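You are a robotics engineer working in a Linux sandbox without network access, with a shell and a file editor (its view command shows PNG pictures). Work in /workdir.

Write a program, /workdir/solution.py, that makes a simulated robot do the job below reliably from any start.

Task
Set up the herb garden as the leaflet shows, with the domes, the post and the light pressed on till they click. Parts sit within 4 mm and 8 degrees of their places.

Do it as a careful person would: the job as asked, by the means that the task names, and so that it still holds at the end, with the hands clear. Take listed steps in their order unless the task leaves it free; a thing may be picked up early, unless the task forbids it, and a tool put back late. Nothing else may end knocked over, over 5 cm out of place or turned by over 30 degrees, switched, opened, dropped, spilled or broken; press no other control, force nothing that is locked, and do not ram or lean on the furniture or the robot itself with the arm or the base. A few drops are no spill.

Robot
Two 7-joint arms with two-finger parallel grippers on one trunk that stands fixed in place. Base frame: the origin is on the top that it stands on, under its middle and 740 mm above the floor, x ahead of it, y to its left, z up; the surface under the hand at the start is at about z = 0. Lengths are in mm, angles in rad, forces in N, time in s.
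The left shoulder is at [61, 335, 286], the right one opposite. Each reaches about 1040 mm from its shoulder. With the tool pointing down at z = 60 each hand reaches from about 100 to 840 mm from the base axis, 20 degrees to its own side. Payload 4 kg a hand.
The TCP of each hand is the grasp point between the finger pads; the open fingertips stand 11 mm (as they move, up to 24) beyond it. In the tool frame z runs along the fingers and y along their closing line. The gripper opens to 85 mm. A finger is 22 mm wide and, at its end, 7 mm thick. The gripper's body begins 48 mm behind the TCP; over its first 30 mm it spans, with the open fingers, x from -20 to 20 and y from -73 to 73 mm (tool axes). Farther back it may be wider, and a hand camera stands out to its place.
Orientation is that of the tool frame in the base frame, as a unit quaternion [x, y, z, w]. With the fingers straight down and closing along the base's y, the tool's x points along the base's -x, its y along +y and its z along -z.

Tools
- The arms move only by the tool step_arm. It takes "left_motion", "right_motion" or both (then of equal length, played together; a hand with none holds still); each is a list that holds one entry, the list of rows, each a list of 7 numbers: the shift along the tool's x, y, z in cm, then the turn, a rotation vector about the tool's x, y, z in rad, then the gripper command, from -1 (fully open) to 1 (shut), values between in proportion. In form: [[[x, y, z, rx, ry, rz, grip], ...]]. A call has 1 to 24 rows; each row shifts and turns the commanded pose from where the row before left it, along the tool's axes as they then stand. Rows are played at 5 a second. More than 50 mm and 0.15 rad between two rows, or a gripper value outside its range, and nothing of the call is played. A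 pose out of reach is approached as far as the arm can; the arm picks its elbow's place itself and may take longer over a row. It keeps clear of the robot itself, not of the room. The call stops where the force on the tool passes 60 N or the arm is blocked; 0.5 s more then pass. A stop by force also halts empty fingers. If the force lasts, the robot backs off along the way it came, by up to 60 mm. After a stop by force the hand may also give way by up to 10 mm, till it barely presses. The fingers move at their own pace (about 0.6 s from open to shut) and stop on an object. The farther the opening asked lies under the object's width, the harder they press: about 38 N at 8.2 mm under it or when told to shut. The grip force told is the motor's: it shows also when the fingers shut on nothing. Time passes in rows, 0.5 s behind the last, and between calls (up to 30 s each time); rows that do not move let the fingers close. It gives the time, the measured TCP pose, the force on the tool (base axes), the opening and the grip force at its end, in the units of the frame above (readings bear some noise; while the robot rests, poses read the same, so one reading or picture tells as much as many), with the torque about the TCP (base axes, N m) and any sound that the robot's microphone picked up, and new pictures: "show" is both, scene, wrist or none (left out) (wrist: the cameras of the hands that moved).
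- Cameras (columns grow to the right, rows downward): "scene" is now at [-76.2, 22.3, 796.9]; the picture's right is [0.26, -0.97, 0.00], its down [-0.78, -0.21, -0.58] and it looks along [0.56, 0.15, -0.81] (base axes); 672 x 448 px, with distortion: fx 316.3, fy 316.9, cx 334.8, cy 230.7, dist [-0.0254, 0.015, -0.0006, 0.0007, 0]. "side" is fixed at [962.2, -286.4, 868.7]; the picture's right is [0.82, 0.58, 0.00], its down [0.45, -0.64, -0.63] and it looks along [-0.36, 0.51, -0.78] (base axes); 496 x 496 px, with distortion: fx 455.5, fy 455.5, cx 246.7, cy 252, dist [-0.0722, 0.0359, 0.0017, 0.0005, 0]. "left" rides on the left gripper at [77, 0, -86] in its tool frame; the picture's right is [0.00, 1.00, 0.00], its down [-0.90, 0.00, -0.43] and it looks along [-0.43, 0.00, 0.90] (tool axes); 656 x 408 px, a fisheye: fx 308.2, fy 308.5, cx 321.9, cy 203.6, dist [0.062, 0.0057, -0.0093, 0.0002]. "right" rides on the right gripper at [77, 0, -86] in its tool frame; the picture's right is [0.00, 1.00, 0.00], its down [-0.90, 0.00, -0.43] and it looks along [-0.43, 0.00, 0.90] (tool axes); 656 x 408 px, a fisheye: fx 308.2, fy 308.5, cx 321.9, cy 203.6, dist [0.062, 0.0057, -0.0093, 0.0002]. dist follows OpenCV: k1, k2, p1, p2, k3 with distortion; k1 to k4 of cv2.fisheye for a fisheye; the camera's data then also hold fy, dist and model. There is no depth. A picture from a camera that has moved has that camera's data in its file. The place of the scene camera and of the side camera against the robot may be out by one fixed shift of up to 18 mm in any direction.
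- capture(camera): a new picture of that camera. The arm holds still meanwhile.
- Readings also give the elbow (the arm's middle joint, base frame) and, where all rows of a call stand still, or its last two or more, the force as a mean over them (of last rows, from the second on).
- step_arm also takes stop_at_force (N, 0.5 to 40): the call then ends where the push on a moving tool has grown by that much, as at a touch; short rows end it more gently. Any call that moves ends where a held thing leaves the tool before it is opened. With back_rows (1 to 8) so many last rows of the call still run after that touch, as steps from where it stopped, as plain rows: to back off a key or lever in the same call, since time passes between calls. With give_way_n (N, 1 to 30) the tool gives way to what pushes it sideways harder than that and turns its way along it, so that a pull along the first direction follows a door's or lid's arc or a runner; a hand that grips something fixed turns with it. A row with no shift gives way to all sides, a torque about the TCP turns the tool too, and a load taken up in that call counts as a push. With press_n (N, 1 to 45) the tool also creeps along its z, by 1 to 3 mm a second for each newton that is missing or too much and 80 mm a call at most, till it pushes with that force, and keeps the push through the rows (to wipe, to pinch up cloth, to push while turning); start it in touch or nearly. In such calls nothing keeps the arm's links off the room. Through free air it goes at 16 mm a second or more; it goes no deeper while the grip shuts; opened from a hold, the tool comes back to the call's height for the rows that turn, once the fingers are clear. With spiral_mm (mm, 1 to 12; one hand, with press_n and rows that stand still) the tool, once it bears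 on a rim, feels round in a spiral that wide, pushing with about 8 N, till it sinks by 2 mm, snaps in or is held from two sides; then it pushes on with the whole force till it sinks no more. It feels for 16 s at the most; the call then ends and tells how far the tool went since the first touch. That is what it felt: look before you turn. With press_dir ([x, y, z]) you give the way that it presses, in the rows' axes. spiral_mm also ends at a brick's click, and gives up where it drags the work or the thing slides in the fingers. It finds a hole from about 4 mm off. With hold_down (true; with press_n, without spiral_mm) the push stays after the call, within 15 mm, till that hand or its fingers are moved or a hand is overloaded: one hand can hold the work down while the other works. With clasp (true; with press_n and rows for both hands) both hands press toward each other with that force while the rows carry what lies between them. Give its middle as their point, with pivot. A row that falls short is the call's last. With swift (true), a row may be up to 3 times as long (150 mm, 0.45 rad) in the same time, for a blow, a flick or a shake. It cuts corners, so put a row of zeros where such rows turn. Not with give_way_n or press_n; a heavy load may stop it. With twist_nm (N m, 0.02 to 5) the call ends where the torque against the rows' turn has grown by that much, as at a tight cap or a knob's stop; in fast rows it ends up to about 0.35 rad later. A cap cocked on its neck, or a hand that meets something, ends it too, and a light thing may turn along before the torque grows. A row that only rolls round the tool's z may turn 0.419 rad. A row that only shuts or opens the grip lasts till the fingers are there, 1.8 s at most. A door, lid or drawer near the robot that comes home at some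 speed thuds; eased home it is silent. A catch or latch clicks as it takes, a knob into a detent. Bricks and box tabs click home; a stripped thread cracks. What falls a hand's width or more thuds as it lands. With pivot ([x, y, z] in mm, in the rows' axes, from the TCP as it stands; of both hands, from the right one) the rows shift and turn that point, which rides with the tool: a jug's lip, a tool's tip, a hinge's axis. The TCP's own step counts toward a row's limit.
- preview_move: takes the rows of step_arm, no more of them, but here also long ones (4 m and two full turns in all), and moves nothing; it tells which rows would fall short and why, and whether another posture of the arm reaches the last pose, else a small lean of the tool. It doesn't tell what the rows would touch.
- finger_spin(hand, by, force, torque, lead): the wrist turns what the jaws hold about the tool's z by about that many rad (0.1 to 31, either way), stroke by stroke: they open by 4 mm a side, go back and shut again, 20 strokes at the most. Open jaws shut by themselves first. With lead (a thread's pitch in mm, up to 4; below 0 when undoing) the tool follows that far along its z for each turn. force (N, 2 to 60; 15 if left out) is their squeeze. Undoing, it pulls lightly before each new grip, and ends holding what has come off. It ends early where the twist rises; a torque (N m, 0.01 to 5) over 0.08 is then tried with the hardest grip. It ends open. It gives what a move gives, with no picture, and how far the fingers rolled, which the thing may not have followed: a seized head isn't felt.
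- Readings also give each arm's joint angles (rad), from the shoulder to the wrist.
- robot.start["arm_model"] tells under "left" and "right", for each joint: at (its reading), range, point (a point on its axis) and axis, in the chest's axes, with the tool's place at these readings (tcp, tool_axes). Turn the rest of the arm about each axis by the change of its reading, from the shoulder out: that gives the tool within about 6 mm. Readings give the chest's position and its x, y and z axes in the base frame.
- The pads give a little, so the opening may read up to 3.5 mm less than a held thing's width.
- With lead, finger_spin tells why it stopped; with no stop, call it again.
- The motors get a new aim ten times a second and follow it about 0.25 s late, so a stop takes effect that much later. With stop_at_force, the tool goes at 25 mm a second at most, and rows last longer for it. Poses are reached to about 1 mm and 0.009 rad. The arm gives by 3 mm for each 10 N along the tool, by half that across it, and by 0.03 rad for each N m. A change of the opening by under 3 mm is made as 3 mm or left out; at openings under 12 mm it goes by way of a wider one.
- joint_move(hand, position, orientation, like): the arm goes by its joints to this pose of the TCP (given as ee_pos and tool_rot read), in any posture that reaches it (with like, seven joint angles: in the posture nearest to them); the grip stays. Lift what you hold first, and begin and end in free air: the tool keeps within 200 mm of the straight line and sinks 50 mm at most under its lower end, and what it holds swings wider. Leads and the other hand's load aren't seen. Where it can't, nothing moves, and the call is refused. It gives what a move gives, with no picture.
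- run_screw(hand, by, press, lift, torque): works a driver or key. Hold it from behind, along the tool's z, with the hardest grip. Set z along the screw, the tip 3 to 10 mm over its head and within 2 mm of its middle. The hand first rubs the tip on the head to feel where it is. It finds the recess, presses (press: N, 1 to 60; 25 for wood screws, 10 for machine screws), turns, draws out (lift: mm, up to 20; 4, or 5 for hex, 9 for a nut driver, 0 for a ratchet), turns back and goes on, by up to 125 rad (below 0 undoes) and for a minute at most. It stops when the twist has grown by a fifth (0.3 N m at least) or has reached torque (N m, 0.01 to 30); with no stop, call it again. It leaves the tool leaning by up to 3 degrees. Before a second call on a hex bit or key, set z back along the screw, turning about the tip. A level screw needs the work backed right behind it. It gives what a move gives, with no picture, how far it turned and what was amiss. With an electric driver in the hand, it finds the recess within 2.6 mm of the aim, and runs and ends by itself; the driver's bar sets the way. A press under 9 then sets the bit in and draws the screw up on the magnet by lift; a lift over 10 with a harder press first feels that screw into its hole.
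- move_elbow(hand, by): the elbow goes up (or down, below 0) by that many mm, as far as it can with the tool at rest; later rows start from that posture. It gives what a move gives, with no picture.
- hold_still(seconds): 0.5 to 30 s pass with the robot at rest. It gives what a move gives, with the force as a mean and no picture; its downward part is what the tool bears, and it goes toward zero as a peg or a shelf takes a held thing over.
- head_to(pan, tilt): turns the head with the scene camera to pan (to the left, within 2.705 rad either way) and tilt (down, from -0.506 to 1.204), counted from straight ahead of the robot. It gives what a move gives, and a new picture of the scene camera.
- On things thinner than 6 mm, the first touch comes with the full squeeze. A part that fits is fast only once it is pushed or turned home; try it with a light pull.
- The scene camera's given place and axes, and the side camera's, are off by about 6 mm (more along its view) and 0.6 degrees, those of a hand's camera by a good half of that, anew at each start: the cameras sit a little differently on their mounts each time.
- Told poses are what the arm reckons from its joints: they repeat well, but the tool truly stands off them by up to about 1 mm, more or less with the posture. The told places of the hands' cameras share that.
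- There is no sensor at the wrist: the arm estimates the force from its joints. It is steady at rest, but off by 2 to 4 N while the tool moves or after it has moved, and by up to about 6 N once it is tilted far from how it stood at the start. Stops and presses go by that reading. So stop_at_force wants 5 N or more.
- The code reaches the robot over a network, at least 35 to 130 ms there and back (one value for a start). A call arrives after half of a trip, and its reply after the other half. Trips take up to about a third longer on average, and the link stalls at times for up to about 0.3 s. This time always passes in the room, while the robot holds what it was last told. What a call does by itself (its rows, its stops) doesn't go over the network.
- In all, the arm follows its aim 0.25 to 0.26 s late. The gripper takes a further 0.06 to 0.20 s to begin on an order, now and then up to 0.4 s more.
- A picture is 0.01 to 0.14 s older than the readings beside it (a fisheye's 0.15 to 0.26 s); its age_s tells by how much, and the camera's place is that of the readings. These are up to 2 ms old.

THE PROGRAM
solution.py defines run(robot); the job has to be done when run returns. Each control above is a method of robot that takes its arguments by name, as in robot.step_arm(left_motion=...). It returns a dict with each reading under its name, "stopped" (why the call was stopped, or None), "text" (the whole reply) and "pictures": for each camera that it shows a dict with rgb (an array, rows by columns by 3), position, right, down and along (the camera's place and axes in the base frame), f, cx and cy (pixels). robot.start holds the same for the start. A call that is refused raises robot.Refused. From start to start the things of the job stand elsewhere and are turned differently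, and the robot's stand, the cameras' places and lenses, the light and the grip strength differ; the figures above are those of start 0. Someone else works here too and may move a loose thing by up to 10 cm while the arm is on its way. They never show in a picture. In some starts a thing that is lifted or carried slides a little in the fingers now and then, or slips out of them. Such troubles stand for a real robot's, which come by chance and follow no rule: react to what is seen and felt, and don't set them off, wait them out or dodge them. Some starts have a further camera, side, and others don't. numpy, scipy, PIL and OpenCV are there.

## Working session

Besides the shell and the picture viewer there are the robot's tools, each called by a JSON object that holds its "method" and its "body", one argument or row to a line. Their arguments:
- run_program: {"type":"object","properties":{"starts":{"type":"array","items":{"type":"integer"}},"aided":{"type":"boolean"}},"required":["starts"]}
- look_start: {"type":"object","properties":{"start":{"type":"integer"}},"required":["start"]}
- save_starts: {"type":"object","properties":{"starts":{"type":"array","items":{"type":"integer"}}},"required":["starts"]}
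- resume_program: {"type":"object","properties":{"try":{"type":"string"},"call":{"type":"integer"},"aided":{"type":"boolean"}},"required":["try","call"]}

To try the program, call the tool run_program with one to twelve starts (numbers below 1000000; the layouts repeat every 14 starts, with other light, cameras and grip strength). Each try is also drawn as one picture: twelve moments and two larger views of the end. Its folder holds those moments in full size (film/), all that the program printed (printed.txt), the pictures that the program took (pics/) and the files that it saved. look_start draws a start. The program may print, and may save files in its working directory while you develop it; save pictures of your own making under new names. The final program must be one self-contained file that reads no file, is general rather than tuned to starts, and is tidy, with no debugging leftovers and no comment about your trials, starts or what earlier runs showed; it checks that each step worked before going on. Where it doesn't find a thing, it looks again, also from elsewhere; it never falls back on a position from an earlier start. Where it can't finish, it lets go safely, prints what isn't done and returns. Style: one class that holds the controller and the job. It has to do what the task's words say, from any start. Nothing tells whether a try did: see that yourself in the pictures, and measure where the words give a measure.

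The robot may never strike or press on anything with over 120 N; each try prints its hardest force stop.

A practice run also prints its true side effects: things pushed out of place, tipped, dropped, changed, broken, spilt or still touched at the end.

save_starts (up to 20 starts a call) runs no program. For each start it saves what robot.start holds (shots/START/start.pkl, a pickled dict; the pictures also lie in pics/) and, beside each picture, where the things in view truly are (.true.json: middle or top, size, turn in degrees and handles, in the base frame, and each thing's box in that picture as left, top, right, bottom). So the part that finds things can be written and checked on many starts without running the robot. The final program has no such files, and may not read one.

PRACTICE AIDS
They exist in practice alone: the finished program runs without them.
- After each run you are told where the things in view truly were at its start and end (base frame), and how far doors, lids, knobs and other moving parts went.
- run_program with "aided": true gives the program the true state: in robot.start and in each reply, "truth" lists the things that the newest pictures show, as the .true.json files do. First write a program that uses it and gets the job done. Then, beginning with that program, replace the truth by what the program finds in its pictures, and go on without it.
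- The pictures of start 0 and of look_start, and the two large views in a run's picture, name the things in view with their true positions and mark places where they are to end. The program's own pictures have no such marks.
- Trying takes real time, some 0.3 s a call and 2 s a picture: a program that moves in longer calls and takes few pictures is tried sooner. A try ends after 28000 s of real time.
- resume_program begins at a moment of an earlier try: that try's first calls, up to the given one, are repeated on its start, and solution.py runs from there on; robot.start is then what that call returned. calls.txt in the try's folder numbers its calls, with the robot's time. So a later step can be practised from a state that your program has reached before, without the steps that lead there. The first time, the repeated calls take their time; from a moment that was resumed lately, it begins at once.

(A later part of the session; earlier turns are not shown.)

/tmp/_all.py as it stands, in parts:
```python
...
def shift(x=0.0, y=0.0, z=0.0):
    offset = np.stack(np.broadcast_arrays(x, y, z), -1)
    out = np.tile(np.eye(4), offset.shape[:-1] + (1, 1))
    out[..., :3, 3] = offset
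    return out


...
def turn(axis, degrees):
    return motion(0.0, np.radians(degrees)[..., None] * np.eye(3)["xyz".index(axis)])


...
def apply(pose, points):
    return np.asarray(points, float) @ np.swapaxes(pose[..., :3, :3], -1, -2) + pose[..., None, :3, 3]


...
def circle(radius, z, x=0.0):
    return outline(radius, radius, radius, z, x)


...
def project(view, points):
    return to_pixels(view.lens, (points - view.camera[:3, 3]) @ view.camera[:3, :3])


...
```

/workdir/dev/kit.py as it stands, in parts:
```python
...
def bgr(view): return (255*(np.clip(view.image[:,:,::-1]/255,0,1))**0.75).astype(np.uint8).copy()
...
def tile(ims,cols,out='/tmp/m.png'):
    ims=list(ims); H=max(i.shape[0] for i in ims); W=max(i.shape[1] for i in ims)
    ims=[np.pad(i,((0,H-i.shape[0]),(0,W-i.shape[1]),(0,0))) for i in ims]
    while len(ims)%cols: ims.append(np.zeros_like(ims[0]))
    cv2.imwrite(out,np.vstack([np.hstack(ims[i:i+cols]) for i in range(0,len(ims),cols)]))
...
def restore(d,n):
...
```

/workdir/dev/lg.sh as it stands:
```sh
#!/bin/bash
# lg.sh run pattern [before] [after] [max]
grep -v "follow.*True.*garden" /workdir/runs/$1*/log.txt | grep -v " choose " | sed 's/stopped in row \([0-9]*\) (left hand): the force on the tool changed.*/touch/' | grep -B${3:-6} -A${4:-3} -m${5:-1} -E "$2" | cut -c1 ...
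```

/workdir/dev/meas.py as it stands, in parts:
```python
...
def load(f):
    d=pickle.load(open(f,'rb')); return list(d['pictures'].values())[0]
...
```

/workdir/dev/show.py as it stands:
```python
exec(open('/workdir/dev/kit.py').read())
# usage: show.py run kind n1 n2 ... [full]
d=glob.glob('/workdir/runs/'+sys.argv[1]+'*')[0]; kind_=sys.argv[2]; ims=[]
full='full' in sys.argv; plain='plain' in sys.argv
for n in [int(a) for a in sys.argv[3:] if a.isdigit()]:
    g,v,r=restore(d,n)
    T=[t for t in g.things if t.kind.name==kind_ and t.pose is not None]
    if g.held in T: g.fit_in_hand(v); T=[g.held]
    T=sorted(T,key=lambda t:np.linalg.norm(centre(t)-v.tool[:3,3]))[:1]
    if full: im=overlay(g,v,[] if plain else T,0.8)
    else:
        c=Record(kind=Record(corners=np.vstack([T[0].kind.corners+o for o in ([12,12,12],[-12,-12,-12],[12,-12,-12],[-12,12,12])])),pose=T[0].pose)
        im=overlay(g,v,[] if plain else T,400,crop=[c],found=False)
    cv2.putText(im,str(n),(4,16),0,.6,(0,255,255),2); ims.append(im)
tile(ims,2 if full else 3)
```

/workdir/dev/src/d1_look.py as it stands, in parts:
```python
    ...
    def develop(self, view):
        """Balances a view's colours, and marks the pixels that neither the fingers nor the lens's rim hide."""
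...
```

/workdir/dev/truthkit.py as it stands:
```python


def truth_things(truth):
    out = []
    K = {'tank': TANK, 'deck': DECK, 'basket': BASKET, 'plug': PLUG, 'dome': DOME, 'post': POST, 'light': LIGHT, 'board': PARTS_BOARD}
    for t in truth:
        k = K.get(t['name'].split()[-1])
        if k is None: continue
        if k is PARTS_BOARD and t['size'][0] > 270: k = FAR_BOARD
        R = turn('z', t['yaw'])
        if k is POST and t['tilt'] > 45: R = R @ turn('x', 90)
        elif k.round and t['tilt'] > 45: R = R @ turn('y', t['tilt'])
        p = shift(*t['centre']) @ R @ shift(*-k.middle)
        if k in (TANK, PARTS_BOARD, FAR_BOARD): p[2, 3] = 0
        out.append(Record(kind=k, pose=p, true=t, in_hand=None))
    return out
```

{"method": "run_program", "body": {
  "starts": [4,9,10,11,12,13],
  "aided": true
}}

```text
start 4: the program ran to its end; ended at 611 s after 377 calls; force stops 0; side effects: none; picture: runs/025_start4/film.png
truly, at the start (base frame, mm): herb garden tank middle [577.0, 220.0, 39.0], turned 77.0 degrees; grow deck middle [830.0, 183.0, 22.0], turned -93.0 degrees; grow basket middle [235.0, 127.0, 36.0], turned 26.0 degrees; peat plug middle [312.0, 283.0, 38.0], turned 175.0 degrees; grow basket middle [459.0, 189.0, 20.0], turned -75.0 degrees; peat plug middle [201.0, 345.0, 38.0], turned -169.0 degrees; grow basket middle [402.0, 104.0, 36.0], turned 171.0 degrees; peat plug middle [295.0, 104.0, 38.0], turned 175.0 degrees; grow dome middle [402.0, 348.0, 21.0], turned -63.0 degrees; grow dome middle [244.0, 214.0, 25.0], turned 33.0 degrees; grow dome middle [189.0, 46.0, 23.0], turned -32.0 degrees; lamp post middle [178.0, 205.0, 24.0], turned -5.0 degrees; grow light middle [983.0, 167.0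, 21.0], turned -92.0 degrees; herb garden leaflet middle [522.0, -92.0, 133.0], turned 178.0 degrees; herb garden parts board middle [281.0, 195.0, 12.0], turned 175.0 degrees
truly, at the end (base frame, mm): herb garden tank middle [577.0, 220.0, 39.0], turned 77.0 degrees; grow deck middle [593.0, 216.0, 84.0], turned -103.0 degrees; grow basket middle [612.0, 298.0, 69.0], turned 114.0 degrees; peat plug middle [611.0, 296.0, 74.0], turned 139.0 degrees; grow basket middle [592.0, 215.0, 69.0], turned 178.0 degrees; peat plug middle [592.0, 215.0, 74.0], turned 90.0 degrees; grow basket middle [574.0, 132.0, 69.0], turned 127.0 degrees; peat plug middle [573.0, 132.0, 74.0], turned -167.0 degrees; grow dome middle [574.0, 132.0, 101.0], turned 154.0 degrees; grow dome middle [612.0, 298.0, 101.0], turned 134.0 degrees; grow dome middle [516.0, 68.0, 21.0], turned 141.0 degrees; lamp post middle [178.0, 205.0, 24.0], turned -5.0 degrees; grow light middle [841.0, 192.0, 21.0], turned -77.0 degrees; herb garden leaflet middle [522.0, -95.0, 133.0], turned 179.0 degrees
Setback: stopped in row 5 (left hand): the held thing left the tool; the commanded pose is now the measured on
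Setback: moved: dome
Setback: stopped in row 18 (left hand): the held thing left the tool; the commanded pose is now the measured o
Setback: no grip reaches the dome
Setback: no grip reaches the dome
Setback: no grip reaches the dome
Stopping: debug limit
Not done: dome, post, light | sim 610 real 432

start 9: the program ran to its end; ended at 648 s after 427 calls; force stops 0; side effects: none; picture: runs/025_start9/film.png
truly, at the start (base frame, mm): herb garden tank middle [571.0, 224.0, 39.0], turned -55.0 degrees; grow deck middle [802.0, 230.0, 22.0], turned -92.0 degrees; grow basket middle [325.0, 310.0, 36.0], turned -65.0 degrees; peat plug middle [230.0, 282.0, 38.0], turned -177.0 degrees; grow basket middle [362.0, 196.0, 36.0], turned -180.0 degrees; peat plug middle [290.0, 195.0, 38.0], turned -180.0 degrees; grow basket middle [363.0, 106.0, 36.0], turned -180.0 degrees; peat plug middle [155.0, 59.0, 38.0], turned 43.0 degrees; grow dome middle [213.0, 359.0, 21.0], turned 127.0 degrees; grow dome middle [222.0, 195.0, 25.0], turned -180.0 degrees; grow dome middle [223.0, 105.0, 25.0], turned -180.0 degrees; lamp post middle [164.0, 194.0, 24.0], turned 0.0 degrees; grow light middle [1013.0, 240.0, 21.0], turned -99.0 degrees; herb garden leaflet middle [487.0, -90.0, 133.0], turned 175.0 degrees; herb garden parts board middle [268.0, 195.0, 12.0], turned -180.0 degrees
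truly, at the end (base frame, mm): herb garden tank middle [571.0, 224.0, 39.0], turned -55.0 degrees; grow deck middle [559.0, 214.0, 84.0], turned -55.0 degrees; grow basket middle [511.0, 285.0, 69.0], turned -87.0 degrees; peat plug middle [510.0, 286.0, 74.0], turned 166.0 degrees; grow basket middle [608.0, 144.0, 69.0], turned 176.0 degrees; peat plug middle [609.0, 143.0, 74.0], turned 142.0 degrees; grow basket middle [559.0, 214.0, 69.0], turned -161.0 degrees; peat plug middle [559.0, 216.0, 74.0], turned 105.0 degrees; grow dome middle [559.0, 214.0, 101.0], turned 19.0 degrees; grow dome middle [511.0, 285.0, 101.0], turned -80.0 degrees; grow dome middle [608.0, 144.0, 101.0], turned -140.0 degrees; lamp post middle [618.0, 256.0, 150.0], turned -55.0 degrees; grow light middle [584.0, 232.0, 242.0], turned -55.0 degrees; herb garden leaflet middle [487.0, -90.0, 133.0], turned 175.0 degrees; herb garden parts board middle [268.0, 195.0, 12.0], turned -180.0 degrees
Setback: stopped in row 4 (left hand): the arm was blocked; the commanded pose is now the measured one
The herb garden is set up. | sim 648 real 471

start 10: the program ran to its end; ended at 652 s after 434 calls; force stops 0; side effects: none; picture: runs/025_start10/film.png
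truly, at the start (base frame, mm): herb garden tank middle [526.0, 233.0, 39.0], turned 90.0 degrees; grow deck middle [753.0, 180.0, 22.0], turned -76.0 degrees; grow basket middle [377.0, 320.0, 36.0], turned -39.0 degrees; peat plug middle [276.0, 316.0, 38.0], turned -166.0 degrees; grow basket middle [351.0, 194.0, 36.0], turned 178.0 degrees; peat plug middle [351.0, 246.0, 38.0], turned -92.0 degrees; grow basket middle [348.0, 104.0, 36.0], turned 178.0 degrees; peat plug middle [276.0, 107.0, 38.0], turned 178.0 degrees; grow dome middle [215.0, 364.0, 21.0], turned -68.0 degrees; grow dome middle [212.0, 199.0, 25.0], turned 178.0 degrees; grow dome middle [208.0, 109.0, 25.0], turned 178.0 degrees; lamp post middle [154.0, 202.0, 24.0], turned -2.0 degrees; grow light middle [940.0, 276.0, 21.0], turned -26.0 degrees; herb garden parts board middle [258.0, 198.0, 12.0], turned 178.0 degrees; herb garden leaflet middle [642.0, -105.0, 133.0], turned -178.0 degrees
truly, at the end (base frame, mm): herb garden tank middle [526.0, 233.0, 39.0], turned 90.0 degrees; grow deck middle [542.0, 233.0, 84.0], turned -90.0 degrees; grow basket middle [543.0, 148.0, 69.0], turned -79.0 degrees; peat plug middle [541.0, 233.0, 74.0], turned 142.0 degrees; grow basket middle [543.0, 320.0, 69.0], turned 180.0 degrees; peat plug middle [543.0, 319.0, 74.0], turned -76.0 degrees; grow basket middle [543.0, 233.0, 69.0], turned 164.0 degrees; peat plug middle [543.0, 149.0, 74.0], turned -151.0 degrees; grow dome middle [543.0, 233.0, 101.0], turned -66.0 degrees; grow dome middle [543.0, 148.0, 101.0], turned -103.0 degrees; grow dome middle [543.0, 320.0, 101.0], turned -100.0 degrees; lamp post middle [469.0, 233.0, 150.0], turned 90.0 degrees; grow light middle [511.0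, 233.0, 242.0], turned 90.0 degrees; herb garden leaflet middle [642.0, -105.0, 133.0], turned -178.0 degrees
The herb garden is set up. | sim 652 real 481

start 11: the program ran to its end; ended at 655 s after 432 calls; force stops 0; side effects: none; picture: runs/025_start11/film.png
truly, at the start (base frame, mm): herb garden tank middle [607.0, 170.0, 39.0], turned 87.0 degrees; grow deck middle [800.0, 183.0, 22.0], turned 86.0 degrees; grow basket middle [300.0, 376.0, 19.0], turned 139.0 degrees; peat plug middle [158.0, 323.0, 38.0], turned 15.0 degrees; grow basket middle [396.0, 220.0, 36.0], turned -14.0 degrees; peat plug middle [221.0, 174.0, 38.0], turned 26.0 degrees; grow basket middle [393.0, 139.0, 36.0], turned 78.0 degrees; peat plug middle [302.0, 103.0, 38.0], turned -179.0 degrees; grow dome middle [229.0, 282.0, 25.0], turned -179.0 degrees; grow dome middle [401.0, 348.0, 20.0], turned 24.0 degrees; grow dome middle [234.0, 102.0, 25.0], turned -179.0 degrees; lamp post middle [173.0, 190.0, 24.0], turned 1.0 degrees; grow light middle [1018.0, 182.0, 19.0], turned -28.0 degrees; herb garden leaflet middle [619.0, -95.0, 133.0], turned -176.0 degrees; herb garden parts board middle [277.0, 193.0, 12.0], turned -179.0 degrees
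truly, at the end (base frame, mm): herb garden tank middle [607.0, 170.0, 39.0], turned 87.0 degrees; grow deck middle [623.0, 169.0, 84.0], turned 87.0 degrees; grow basket middle [619.0, 83.0, 69.0], turned -37.0 degrees; peat plug middle [628.0, 254.0, 74.0], turned -113.0 degrees; grow basket middle [623.0, 169.0, 69.0], turned -64.0 degrees; peat plug middle [620.0, 82.0, 74.0], turned 116.0 degrees; grow basket middle [627.0, 254.0, 69.0], turned 42.0 degrees; peat plug middle [622.0, 170.0, 74.0], turned -146.0 degrees; grow dome middle [619.0, 83.0, 101.0], turned 96.0 degrees; grow dome middle [623.0, 169.0, 101.0], turned -77.0 degrees; grow dome middle [627.0, 254.0, 101.0], turned 153.0 degrees; lamp post middle [550.0, 173.0, 150.0], turned 87.0 degrees; grow light middle [592.0, 170.0, 242.0], turned 86.0 degrees; herb garden leaflet middle [619.0, -95.0, 133.0], turned -176.0 degrees; herb garden parts board middle [277.0, 193.0, 12.0], turned -179.0 degrees
The herb garden is set up. | sim 655 real 476

start 12: the program ran to its end; ended at 620 s after 415 calls; force stops 0; side effects: none; picture: runs/025_start12/film.png
truly, at the start (base frame, mm): herb garden tank middle [575.0, 172.0, 39.0], turned -180.0 degrees; grow deck middle [807.0, 215.0, 22.0], turned -95.0 degrees; grow basket middle [360.0, 273.0, 36.0], turned 73.0 degrees; peat plug middle [435.0, 376.0, 12.0], turned 139.0 degrees; grow basket middle [369.0, 202.0, 36.0], turned -180.0 degrees; peat plug middle [297.0, 202.0, 38.0], turned -180.0 degrees; grow basket middle [393.0, 109.0, 36.0], turned -13.0 degrees; peat plug middle [297.0, 112.0, 38.0], turned -180.0 degrees; grow dome middle [248.0, 349.0, 25.0], turned 89.0 degrees; grow dome middle [160.0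, 44.0, 21.0], turned -162.0 degrees; grow dome middle [229.0, 112.0, 25.0], turned -180.0 degrees; lamp post middle [171.0, 202.0, 24.0], turned 0.0 degrees; grow light middle [1024.0, 210.0, 21.0], turned -168.0 degrees; herb garden leaflet middle [599.0, -94.0, 133.0], turned -178.0 degrees; herb garden parts board middle [275.0, 202.0, 12.0], turned -180.0 degrees
truly, at the end (base frame, mm): herb garden tank middle [575.0, 172.0, 39.0], turned -180.0 degrees; grow deck middle [576.0, 188.0, 84.0], turned -180.0 degrees; grow basket middle [576.0, 188.0, 69.0], turned 64.0 degrees; peat plug middle [660.0, 187.0, 74.0], turned 8.0 degrees; grow basket middle [661.0, 188.0, 69.0], turned -164.0 degrees; peat plug middle [490.0, 188.0, 74.0], turned -165.0 degrees; grow basket middle [490.0, 188.0, 69.0], turned 5.0 degrees; peat plug middle [575.0, 188.0, 74.0], turned -147.0 degrees; grow dome middle [490.0, 188.0, 101.0], turned 109.0 degrees; grow dome middle [576.0, 188.0, 101.0], turned -96.0 degrees; grow dome middle [661.0, 188.0, 101.0], turned -160.0 degrees; lamp post middle [575.0, 115.0, 150.0], turned 180.0 degrees; grow light middle [575.0, 157.0, 242.0], turned 179.0 degrees; herb garden parts board middle [275.0, 202.0, 12.0], turned -180.0 degrees; herb garden leaflet middle [599.0, -94.0, 133.0], turned -178.0 degrees
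The herb garden is set up. | sim 620 real 443

start 13: the program ran to its end; ended at 779 s after 513 calls; force stops 0; side effects: none; picture: runs/025_start13/film.png
truly, at the start (base frame, mm): herb garden tank middle [583.0, 170.0, 39.0], turned 75.0 degrees; grow deck middle [856.0, 199.0, 22.0], turned -89.0 degrees; grow basket middle [368.0, 282.0, 36.0], turned 36.0 degrees; peat plug middle [272.0, 320.0, 38.0], turned -168.0 degrees; grow basket middle [352.0, 193.0, 36.0], turned -179.0 degrees; peat plug middle [238.0, 241.0, 38.0], turned 69.0 degrees; grow basket middle [354.0, 103.0, 36.0], turned -179.0 degrees; peat plug middle [282.0, 102.0, 38.0], turned -179.0 degrees; grow dome middle [220.0, 158.0, 25.0], turned -50.0 degrees; grow dome middle [154.0, 355.0, 21.0], turned 160.0 degrees; grow dome middle [192.0, 34.0, 23.0], turned 13.0 degrees; lamp post middle [154.0, 190.0, 24.0], turned 1.0 degrees; grow light middle [1008.0, 201.0, 21.0], turned -89.0 degrees; herb garden leaflet middle [601.0, -101.0, 133.0], turned -179.0 degrees; herb garden parts board middle [258.0, 191.0, 12.0], turned -179.0 degrees
truly, at the end (base frame, mm): herb garden tank middle [583.0, 170.0, 39.0], turned 75.0 degrees; grow deck middle [599.0, 165.0, 84.0], turned -105.0 degrees; grow basket middle [577.0, 84.0, 69.0], turned -10.0 degrees; peat plug middle [623.0, 247.0, 74.0], turned 126.0 degrees; grow basket middle [600.0, 165.0, 69.0], turned 138.0 degrees; peat plug middle [600.0, 167.0, 74.0], turned 5.0 degrees; grow basket middle [622.0, 246.0, 69.0], turned -45.0 degrees; peat plug middle [577.0, 83.0, 74.0], turned -156.0 degrees; grow dome middle [600.0, 165.0, 101.0], turned -91.0 degrees; grow dome middle [577.0, 84.0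, 101.0], turned -158.0 degrees; grow dome middle [622.0, 247.0, 102.0], turned 149.0 degrees; lamp post middle [529.0, 185.0, 150.0], turned 75.0 degrees; grow light middle [569.0, 173.0, 242.0], turned 74.0 degrees; herb garden leaflet middle [601.0, -101.0, 133.0], turned -179.0 degrees
Setback: stopped in row 5 (left hand): the held thing left the tool; the commanded pose is now the measured on
Setback: stopped in row 4 (left hand): the arm was blocked; the commanded pose is now the measured one
Setback: stopped in row 14 (left hand): the held thing left the tool; the commanded pose is now the measured o
Setback: moved: basket
The herb garden is set up. | sim 779 real 551
```

```bash
cd /workdir && W=190 dev/lg.sh 025_start4 "row 18.*left the tool;" 6 8; echo; W=190 dev/lg.sh 025_start9 "Setback.*blocked" 5 4; echo;  W=190 dev/lg.sh 025_start13 "Setback.*blocked" 5 14; python dev/show.py 025_start4 dome $(ls runs/025_start4/v*.pkl | tail -4 | sed 's/.*v\([0-9]*\).pkl/\1/') full plain
```

```text
 464.3 find_missing 4 views up to v73 True ['dome at [244.5 214.5  23.9] tilt 0.0 yaw 160.0 | err [ 0.3  0.3 -1.1] true tilt 0 yaw 33']
 464.3 FETCH dome at [189.1  46.4  22.4] tilt 21.0 yaw -10.0 | err [-0.2  0.2 -0.6] true tilt 22 yaw -32 grip at [ 0.  -0.  24.3] lean 21 head -132 w 48.0
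 472.8   follow v74 True agree 0.52->0.71/44 moved [2. 2. 0.] 1.1 dome at [191.2  48.4  22.4] tilt 21.0 yaw -8.9 | err [ 1.9  2.2 -0.6] true tilt 22 yaw -32
 476.1   follow v75 True agree 0.72->0.72/49 moved [-0.  -0.1  0. ] 1.4 dome at [191.3  48.2  22.4] tilt 21.0 yaw -7.4 | err [ 2.1  2.  -0.6] true tilt 22 yaw -32
 482.3   in hand v76 agree 0.68/35 w 46.1 [ 0.   0.1 -0.1] [-0.6  0.4  0. ] dome at [190.8  48.3  68.1] tilt 21.0 yaw -7.3 | err [2.6 2.1 0.1] true tilt 20 yaw -33
 482.3 INSERT dome 8 lean 1 head 62
 487.1      {} off [-183.5  -74.    60.4] F [-0.5 -2.4  2.7] w 39.6 heard: thud stopped in row 18 (left hand): the held thing left the tool; the commanded pose is now the 
Setback: stopped in row 18 (left hand): the held thing left the tool; the commanded pose is now the measured one
 517.8   follow v80 False agree 0.27->0.27/51 moved [0. 0. 0.] 0.0 dome at [612.1 299.1  99.9] tilt 0.0 yaw 77.3 | err [209.9 -49.1  78.9] true tilt 17 yaw -63
 517.8   follow v80 False agree 0.34->0.34/71 moved [0. 0. 0.] 0.0 dome at [593.2 215.2  99.9] tilt 0.0 yaw 152.3 | err [ 78.  147.   78.9] true tilt 114 yaw 141
 517.8   follow v80 False agree 0.35->0.35/70 moved [0. 0. 0.] 0.0 dome at [574.3 131.3  99.9] tilt 0.0 yaw 77.3 | err [59.  63.1 78.9] true tilt 114 yaw 141
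 517.8   follow v80 False agree 0.26->0.26/138 moved [0. 0. 0.] 0.0 dome at [411.  139.1 160. ] tilt 10.2 yaw 97.9 | err [-104.2   70.9  139. ] true tilt 114 yaw 141
 517.8 find_missing 4 views up to v80 True ['dome at [523.4  70.8  19.9] tilt 174.4 yaw 99.0 | err [ 8.1  2.6 -1.1] true tilt 114 yaw 141']
 517.8 FETCH dome at [402.  349.1  20.3] tilt 16.0 yaw 170.0 | err [-0.3  0.9 -0.8] true tilt 17 yaw -63 grip at [ 0.  -0.  24.3] lean 16 head 34 w 48.0
 528.7   follow v81 True agree 0.51->0.65/44 moved [-0.  -2.2 -0. ] 0.9 dome at [401.9 347.   20.2] tilt 16.0 yaw 170.9 | err [-0.4 -1.2 -0.8] true tilt 17 yaw -63

 142.6 garden tank 0.73/219 deck 0.84/381
 142.6 FETCH light at [1011.2  240.8   21. ] tilt 0.0 yaw -99.3 | err [-0.3  0.7 -0. ] true tilt 0 yaw -99 grip at [-0.  54.1 24.7] lean 56 head -9 w 38.0
 155.1   follow v21 True agree 0.89->0.92/65 moved [-0.5 -0.4 -0.1] 0.0 light at [1010.6  240.4   20.9] tilt 0.0 yaw -99.3 | err [-0.9  0.3 -0.1] true tilt 0 yaw -99
 158.3   follow v22 True agree 0.89->0.89/41 moved [-0.1 -0.1 -0. ] 0.0 light at [1010.4  240.3   20.9] tilt 0.1 yaw -99.3 | err [-1.   0.2 -0.1] true tilt 0 yaw -99
 165.8      {} [1024.4  236.7   46.5] F [-1.6 -0.3 -2.2] w 38.0  stopped in row 4 (left hand): the arm was blocked; the commanded pose is now the measured  
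Setback: stopped in row 4 (left hand): the arm was blocked; the commanded pose is now the measured one
 170.8 SETDOWN [795.7 233.2  10. ] -100
 179.0   in hand v23 agree 0.87/28 w 38.0 [-0.2 -0.1  0.2] [-0.2  0.2 -0.2] light at [827.  227.5  69.9] tilt 0.4 yaw -100.0 | err [-0.5  0.4 -0.1] true tilt 0 yaw -100
 182.0      {'stop_at_force': 5} [849.4 223.4  34.5] F [-2.7 -1.4  4.7] w 38.0   
 187.1   follow v24 True agree 0.91->0.93/73 moved [ 0.2 -0.1 -0.1] 0.1 light at [826.5 227.9  20.9] tilt 0.1 yaw -100.0 | err [-1.   0.8 -0.1] true tilt 0 yaw -100

 184.5 garden tank 0.72/130 deck 0.86/316
 184.5 FETCH light at [1009.7  200.7   21. ] tilt 0.0 yaw -89.1 | err [ 0.   0.4 -0. ] true tilt 0 yaw -89 grip at [-0.  54.1 24.7] lean 56 head 1 w 38.0
 196.9   follow v28 True agree 0.88->0.92/67 moved [-0.7 -0.5 -0. ] 0.1 light at [1008.9  200.2   21. ] tilt 0.0 yaw -89.1 | err [-0.7 -0.2 -0. ] true tilt 0 yaw -89
 199.9   follow v29 True agree 0.90->0.90/42 moved [ 0.1  0.  -0. ] 0.1 light at [1009.   200.1   21. ] tilt 0.1 yaw -89.2 | err [-0.7 -0.2 -0. ] true tilt 0 yaw -89
 204.8      {} [1024.1  200.4   46. ] F [ 2.2  1.5 -4.5] w 37.9  stopped in row 4 (left hand): the arm was blocked; the commanded pose is now the measured  
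Setback: stopped in row 4 (left hand): the arm was blocked; the commanded pose is now the measured one
 209.5 SETDOWN [872.9 239.8  10. ] -143
 217.1      {} [930.8 198.2  91.8] F [ 2.8 -0.8 -3.7] w 0.0  stopped in row 14 (left hand): the held thing left the tool; the commanded pose is now the 
Setback: stopped in row 14 (left hand): the held thing left the tool; the commanded pose is now the measured one
 247.4   follow v33 False agree 0.26->0.26/404 moved [0. 0. 0.] 0.0 light at [911.8 215.1  83.2] tilt 11.5 yaw -132.9 | err [-13.9   4.7  62.1] true tilt 0 yaw -128
 247.4 find_missing 4 views up to v33 True ['light at [925.1 211.   21. ] tilt 0.0 yaw -127.7 | err [-0.6  0.7 -0. ] true tilt 0 yaw -128']
 247.4 FETCH light at [925.1 211.   21. ] tilt 0.0 yaw -127.7 | err [-0.6  0.7 -0. ] true tilt 0 yaw -128 grip at [55.3 -0.  25.4] lean 40 head 40 w 54.0
 256.5   follow v34 True agree 0.94->0.94/121 moved [ 0.  -0.3 -0.1] 0.1 light at [925.1 210.7  20.9] tilt 0.1 yaw -127.6 | err [-0.6  0.4 -0.1] true tilt 0 yaw -128
 259.5   follow v35 True agree 0.90->0.89/123 moved [-0.   0.2 -0.1] 0.1 light at [925.1 210.9  20.8] tilt 0.2 yaw -127.6 | err [-0.6  0.6 -0.2] true tilt 0 yaw -128
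 265.2   in hand v36 agree 0.88/87 w 52.3 [1.5 0.2 1.8] [ 0.3 -0.5 -1.6] light at [927.9 202.5  61.6] tilt 1.2 yaw -138.2 | err [-0.8  0.1 -0.5] true tilt 0 yaw -138
 265.2 SETDOWN [900.8 225.1  10. ] 128
 277.3   in hand v37 agree 0.89/88 w 52.3 [-0.4  0.3  0.7] [-0.3  0.4 -0.1] light at [876.3 206.5  66.3] tilt 0.7 yaw 127.8 | err [-0.4  0.1 -0.8] true tilt 1 yaw 128
 280.1      {'stop_at_force': 5} [866.8 270.4  37.5] F [ 2.4 -0.6 -1.5] w 52.3   
 285.4   follow v38 True agree 0.88->0.93/121 moved [-1.1  0.9 -0.1] 0.3 light at [876.2 206.3  20.9] tilt 0.1 yaw 128.0 | err [-0.5 -0.  -0.1] true tilt 0 yaw 128
 285.4 FETCH basket at [369.2 281.8  36. ] tilt 0.0 yaw -134.8 | err [-0.5  0.4 -0. ] true tilt 0 yaw 36 grip at [-1.6  2.8 66.8] lean 10 head -15 w 43.5
```

View /tmp/m.png

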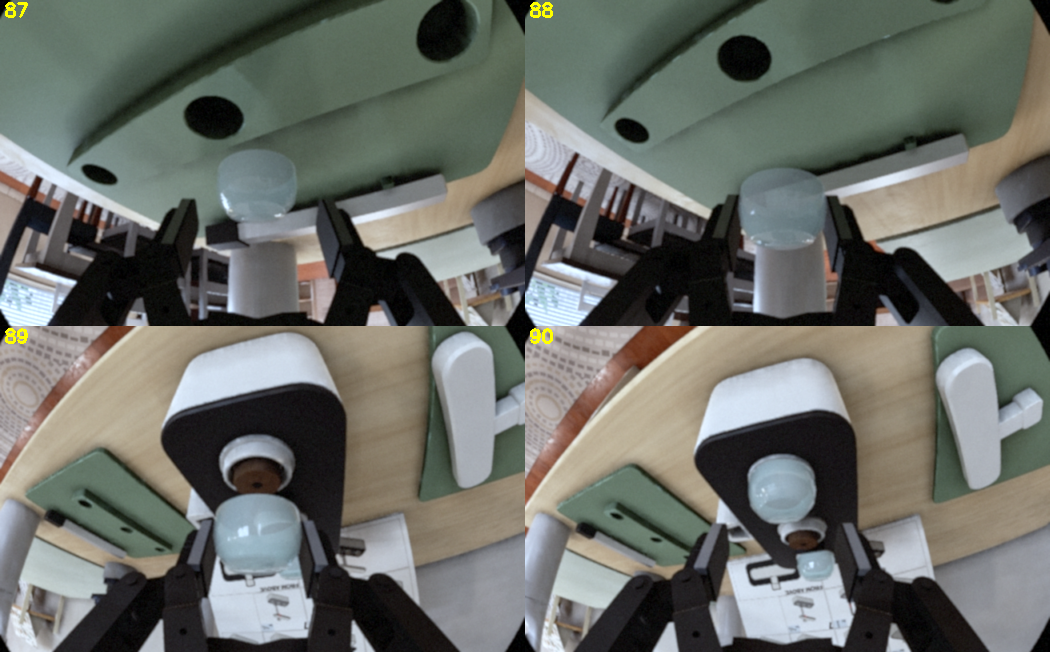

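```bash
cd /workdir && python - <<'EOF'
import pickle,glob
for d in sorted(glob.glob('runs/02[345]_*')):
    last=None
    for f in sorted(glob.glob(d+'/v*.pkl')):
        for t in pickle.load(open(f,'rb'))['truth']:
            if 'leaflet' in t['name']:
                k=(tuple(t['centre']),t['yaw'])
                if last and k!=last[0]: print(d,last[1],'->',f[-8:],last[0],k,t['size'])
                last=(k,f[-8:])
EOF
grep -n -E "FETCH|INSERT|SETDOWN|Setback|find_missing" runs/025_start4/log.txt | cut -c1-150 | sed -n 1,60p | tail -22
```

```text
runs/025_start4 v043.pkl -> v044.pkl ((522.0, -92.0, 133.0), 178.0) ((522.0, -95.0, 133.0), 179.0) [420.0, 193.0, 265.0]
83: 298.5 FETCH basket at [235.4 128.4  36. ] tilt 0.0 yaw -4.3 | err [ 0.2  1.2 -0. ] true tilt 0 yaw 26 grip at [ 2.3 -2.3 66.8] lean 10 head -49 w 
87: 317.5 INSERT basket 1 lean 10 head 32
95: 333.0 FETCH plug at [201.1 345.3  38. ] tilt 0.0 yaw 99.5 | err [-0.1  0.1 -0. ] true tilt 0 yaw -169 grip at [ -0.  -11.4  62.6] lean 40 head 9 w
99: 350.4 INSERT plug 5 lean 40 head -88
107: 365.9 FETCH plug at [312.2 283.2  38. ] tilt 0.0 yaw -13.1 | err [ 0.  0. -0.] true tilt 0 yaw 175 grip at [ 6.1  0.  65.7] lean 20 head -13 w 29
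111: 380.6 INSERT plug 4 lean 20 head -43
119: 396.1 FETCH plug at [295.8 104.4  38. ] tilt 0.0 yaw -15.3 | err [ 0.6  0.2 -0. ] true tilt 0 yaw 175 grip at [ 2.7 -1.5 66.5] lean 10 head -45 w
123: 412.2 INSERT plug 6 lean 10 head -28
131: 427.6 FETCH dome at [189.1  46.4  22.4] tilt 21.0 yaw -10.0 | err [-0.2  0.2 -0.6] true tilt 22 yaw -32 grip at [ 0.   0.  24.3] lean 21 head -84
133:Setback: moved: dome
138: 464.3 find_missing 4 views up to v73 True ['dome at [244.5 214.5  23.9] tilt 0.0 yaw 160.0 | err [ 0.3  0.3 -1.1] true tilt 0 yaw 33']
140: 464.3 FETCH dome at [189.1  46.4  22.4] tilt 21.0 yaw -10.0 | err [-0.2  0.2 -0.6] true tilt 22 yaw -32 grip at [ 0.  -0.  24.3] lean 21 head -13
144: 482.3 INSERT dome 8 lean 1 head 62
146:Setback: stopped in row 18 (left hand): the held thing left the tool; the commanded pose is now the measured one
151: 517.8 find_missing 4 views up to v80 True ['dome at [523.4  70.8  19.9] tilt 174.4 yaw 99.0 | err [ 8.1  2.6 -1.1] true tilt 114 yaw 141']
153: 517.8 FETCH dome at [402.  349.1  20.3] tilt 16.0 yaw 170.0 | err [-0.3  0.9 -0.8] true tilt 17 yaw -63 grip at [ 0.  -0.  24.3] lean 16 head 34 
157: 541.5 INSERT dome 9 lean 0 head -103
166: 560.3 FETCH dome at [244.5 214.5  23.9] tilt 0.0 yaw 160.0 | err [ 0.3  0.3 -1.1] true tilt 0 yaw 33 grip at [-5.5  1.5 26.4] lean 30 head -35 w 
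170: 575.5 INSERT dome 7 lean 29 head 62
180:Setback: no grip reaches the dome
181:Setback: no grip reaches the dome
182:Setback: no grip reaches the dome
```

```bash
cd /workdir && sed -n 58,84p runs/025_start4/log.txt | grep -v "follow.*garden" | cut -c1-190; python dev/show.py 025_start4 basket 42 43 44 45 full plain; python - <<'EOF'
import pickle
for n in range(39,47):
    r=pickle.load(open(f'/workdir/runs/025_start4/v{n:03d}.pkl','rb')); print(n,r['tool'][:3,3].round(),r['tool'][:3,2].round(2),r['tool'][:3,0].round(2),r['state']['reply']['left_elbow'])
EOF
```

```text
 231.2 choose 2.2s cost 0.5 
 231.2 FETCH basket at [402.  105.1  36. ] tilt 0.0 yaw 121.3 | err [-0.2  0.9 -0. ] true tilt 0 yaw 171 grip at [ 0.  -0.  67.1] lean 0 head -29 w 43.5
 240.8   follow v33 True agree 0.80->0.80/60 moved [0.1 0.  0.1] 0.0 basket at [402.2 105.1  36.1] tilt 0.0 yaw 121.3 | err [-0.1  0.9  0. ] true tilt 0 yaw 171
 244.1   follow v34 True agree 0.78->0.78/69 moved [-0.1  0.3  0.1] 0.0 basket at [402.1 105.3  36.1] tilt 0.0 yaw 121.3 | err [-0.1  1.1  0.1] true tilt 0 yaw 171
 249.8   in hand v35 agree 0.73/52 w 42.8 [ 0.5  0.  -0.6] [-0.2  0.4  0. ] basket at [402.5 104.9  82.4] tilt 0.4 yaw 121.0 | err [0.3 0.7 0.4] true tilt 1 yaw 171
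 249.8 INSERT basket 3 lean 0 head -73
 254.4   in hand v36 agree 0.71/50 w 42.8 [ 0.1  0.  -0.4] [ 0.   0.5 -0. ] basket at [574.2 130.8 129.9] tilt 0.7 yaw 77.2 | err [ 1.  -0.3  0.9] true tilt 1 yaw 127
 261.7      {'stop_at_force': 7} off [1.5 2.  1. ] F [-1.8 -1.8  3.2] w 42.8  stopped in row 13 (left hand): the force on the tool changed by as much as was asked; the  
 267.2   follow v38 True agree 0.77->0.82/58 moved [ 0.5 -0.6  2. ] 0.8 basket at [574.6 133.   70.5] tilt 0.8 yaw 77.1 | err [ 0.4 -0.2  1.5] true tilt 0 yaw 127
 267.2 choose 0.3s cost 8.1 
 267.2 FETCH basket at [443.7 139.6  20.3] tilt 74.0 yaw 3.3 | err [-0.5  1.4  0.3] true tilt 74 yaw 11 grip at [-2.8 10.6 54.8] lean 20 head -79 w 49.0
 271.2   follow v39 True agree 0.73->0.78/64 moved [0.2 1.1 0. ] 1.1 basket at [444.4 140.8  20.4] tilt 74.0 yaw 4.4 | err [0.2 2.6 0.4] true tilt 74 yaw 11
 274.5   follow v40 True agree 0.69->0.69/68 moved [-0.5 -0.5  0. ] 0.4 basket at [444.1 140.3  20.4] tilt 74.0 yaw 4.8 | err [-0.1  2.1  0.4] true tilt 74 yaw 11
 280.9   in hand v41 agree 0.66/52 w 47.9 [-1.1  0.1  0.1] [-0.2 -0.9 -0. ] basket at [443.4 140.5  66.4] tilt 75.1 yaw 5.2 | err [0.1 2.4 1.4] true tilt 75 yaw 11
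 280.9 INSERT basket 2 lean 61 head 77
 289.2   in hand v42 agree 0.72/49 w 47.9 [ 1.3  0.1 -0.4] [-0.3  0.8  0. ] basket at [593.3 216.3 129.7] tilt 0.8 yaw 152.1 | err [ 1.   0.1 -0.3] true tilt 2 yaw 179
 293.2      {'stop_at_force': 7} off [0.5 0.6 7. ] F [-2.1 -2.7  0.2] w 47.9   
 298.5   follow v44 True agree 0.78->0.82/57 moved [-0.  -0.8  0.6] 0.4 basket at [594.3 216.4  69.3] tilt 0.4 yaw 152.2 | err [1.1 0.3 0.3] true tilt 0 yaw -180
 298.5 choose 0.9s cost 3.4 
 298.5 FETCH basket at [235.4 128.4  36. ] tilt 0.0 yaw -4.3 | err [ 0.2  1.2 -0. ] true tilt 0 yaw 26 grip at [ 2.3 -2.3 66.8] lean 10 head -49 w 43.5
 305.8   follow v45 True agree 0.74->0.76/62 moved [-0.1  0.6  0. ] 0.0 basket at [235.4 129.   36.1] tilt 0.0 yaw -4.3 | err [0.1 1.8 0. ] true tilt 0 yaw 26
39 [431. 100.  90.] [ 0.21  0.26 -0.94] [ 0.19 -0.96 -0.22] [237.8, 166.1, 630.0]
40 [439. 110.  60.] [ 0.21  0.27 -0.94] [ 0.2  -0.95 -0.23] [254.1, 150.0, 613.0]
41 [443. 114.  84.] [ 0.2   0.27 -0.94] [ 0.21 -0.95 -0.23] [247.9, 167.0, 624.9]
42 [591. 206. 158.] [ 0.19  0.85 -0.49] [0.11 0.47 0.87] [256.9, -2.9, 451.0]
43 [591. 206. 105.] [ 0.19  0.85 -0.5 ] [0.11 0.49 0.87] [266.2, -11.1, 422.0]
44 [581. 159. 132.] [ 0.19  0.85 -0.5 ] [0.11 0.49 0.87] [253.9, -16.0, 425.9]
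45 [244. 118. 131.] [-0.12  0.13 -0.98] [ 0.65 -0.74 -0.18] [164.0, 235.1, 682.0]
46 [240. 124.  99.] [-0.11  0.13 -0.98] [ 0.64 -0.75 -0.18] [182.0, 217.0, 671.8]
```

View /tmp/m.png

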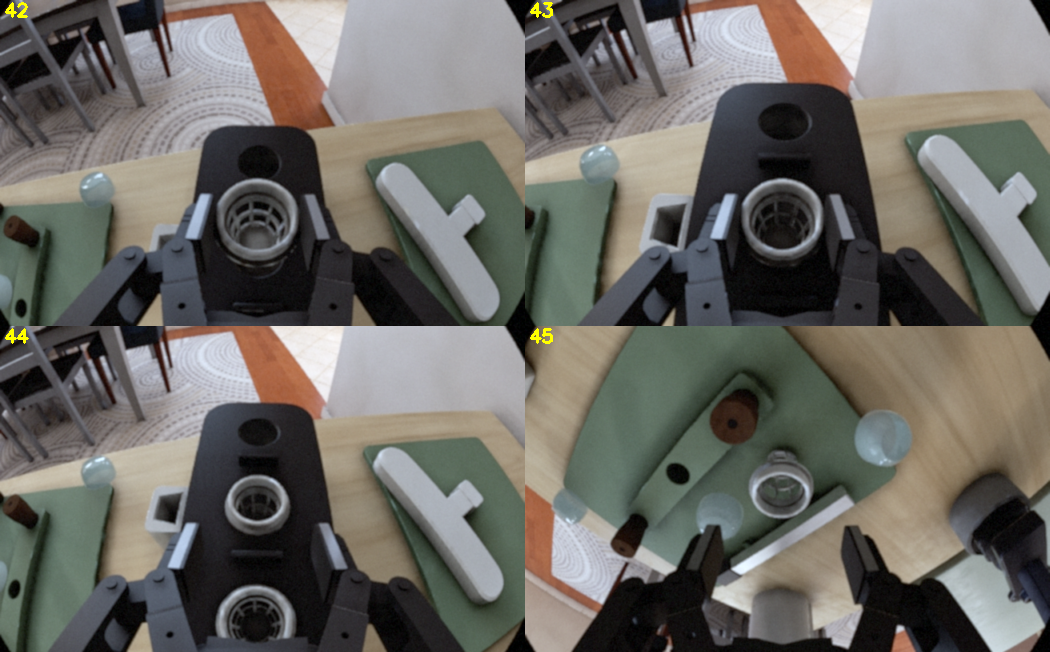

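```bash
cd /workdir && cat > /tmp/a9.py <<'EOF'
exec(open('/workdir/dev/kit.py').read())
d='runs/025_start4'; ims=[]
for n in (0,2,5,14):
    g,v,r=restore(d,n)
    if n<12: g2,_,_=restore(d,14); g.mount=g2.mount; g.gain=g2.gain; g.develop(v)
    im=bgr(v); P=shift(522,-92,0)@turn('z',-2)
    for pts,c in (([[-210,96,0],[210,96,0],[210,-38,265],[-210,-38,265]],(0,0,255)),([[-210,96,0],[210,96,0],[210,-96,0],[-210,-96,0]],(255,0,0))):
        pts=apply(P,pts); L=np.concatenate([np.linspace(a,b,30) for a,b in zip(pts,np.roll(pts,-1,0))])
        for p in project(v,L): cv2.circle(im,tuple(np.round(p).astype(int)),1,c,-1)
    ims.append(im)
tile(ims,2)
import glob
A=[]
for f in glob.glob('shots/*/start.pkl')+glob.glob('runs/*/start.pkl'):
    for t in pickle.load(open(f,'rb')).get('truth',[]):
        if 'leaflet' in t['name']: A.append((*t['centre'][:2],(t['yaw']%360)-180))
for f in glob.glob('shots/*/pics/*.true.json'):
    j=json.load(open(f))
    for t in (j if isinstance(j,list) else j.get('things',[])):
        if 'leaflet' in t['name']: A.append((*t['centre'][:2],(t['yaw']%360)-180))
print(np.unique(np.array(A),axis=0).tolist())
EOF
python /tmp/a9.py
```

```text
[[487.0, -90.0, -5.0], [512.0, -104.0, 7.0], [517.0, -101.0, -2.0], [517.0, -100.0, -2.0], [522.0, -92.0, -2.0], [541.0, -102.0, -11.0], [574.0, -103.0, -1.0], [583.0, -106.0, -3.0], [586.0, -89.0, 2.0], [594.0, -105.0, -8.0], [598.0, -101.0, -6.0], [599.0, -94.0, 2.0], [601.0, -101.0, 1.0], [619.0, -96.0, 4.0], [619.0, -95.0, 4.0], [642.0, -105.0, 2.0]]
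```

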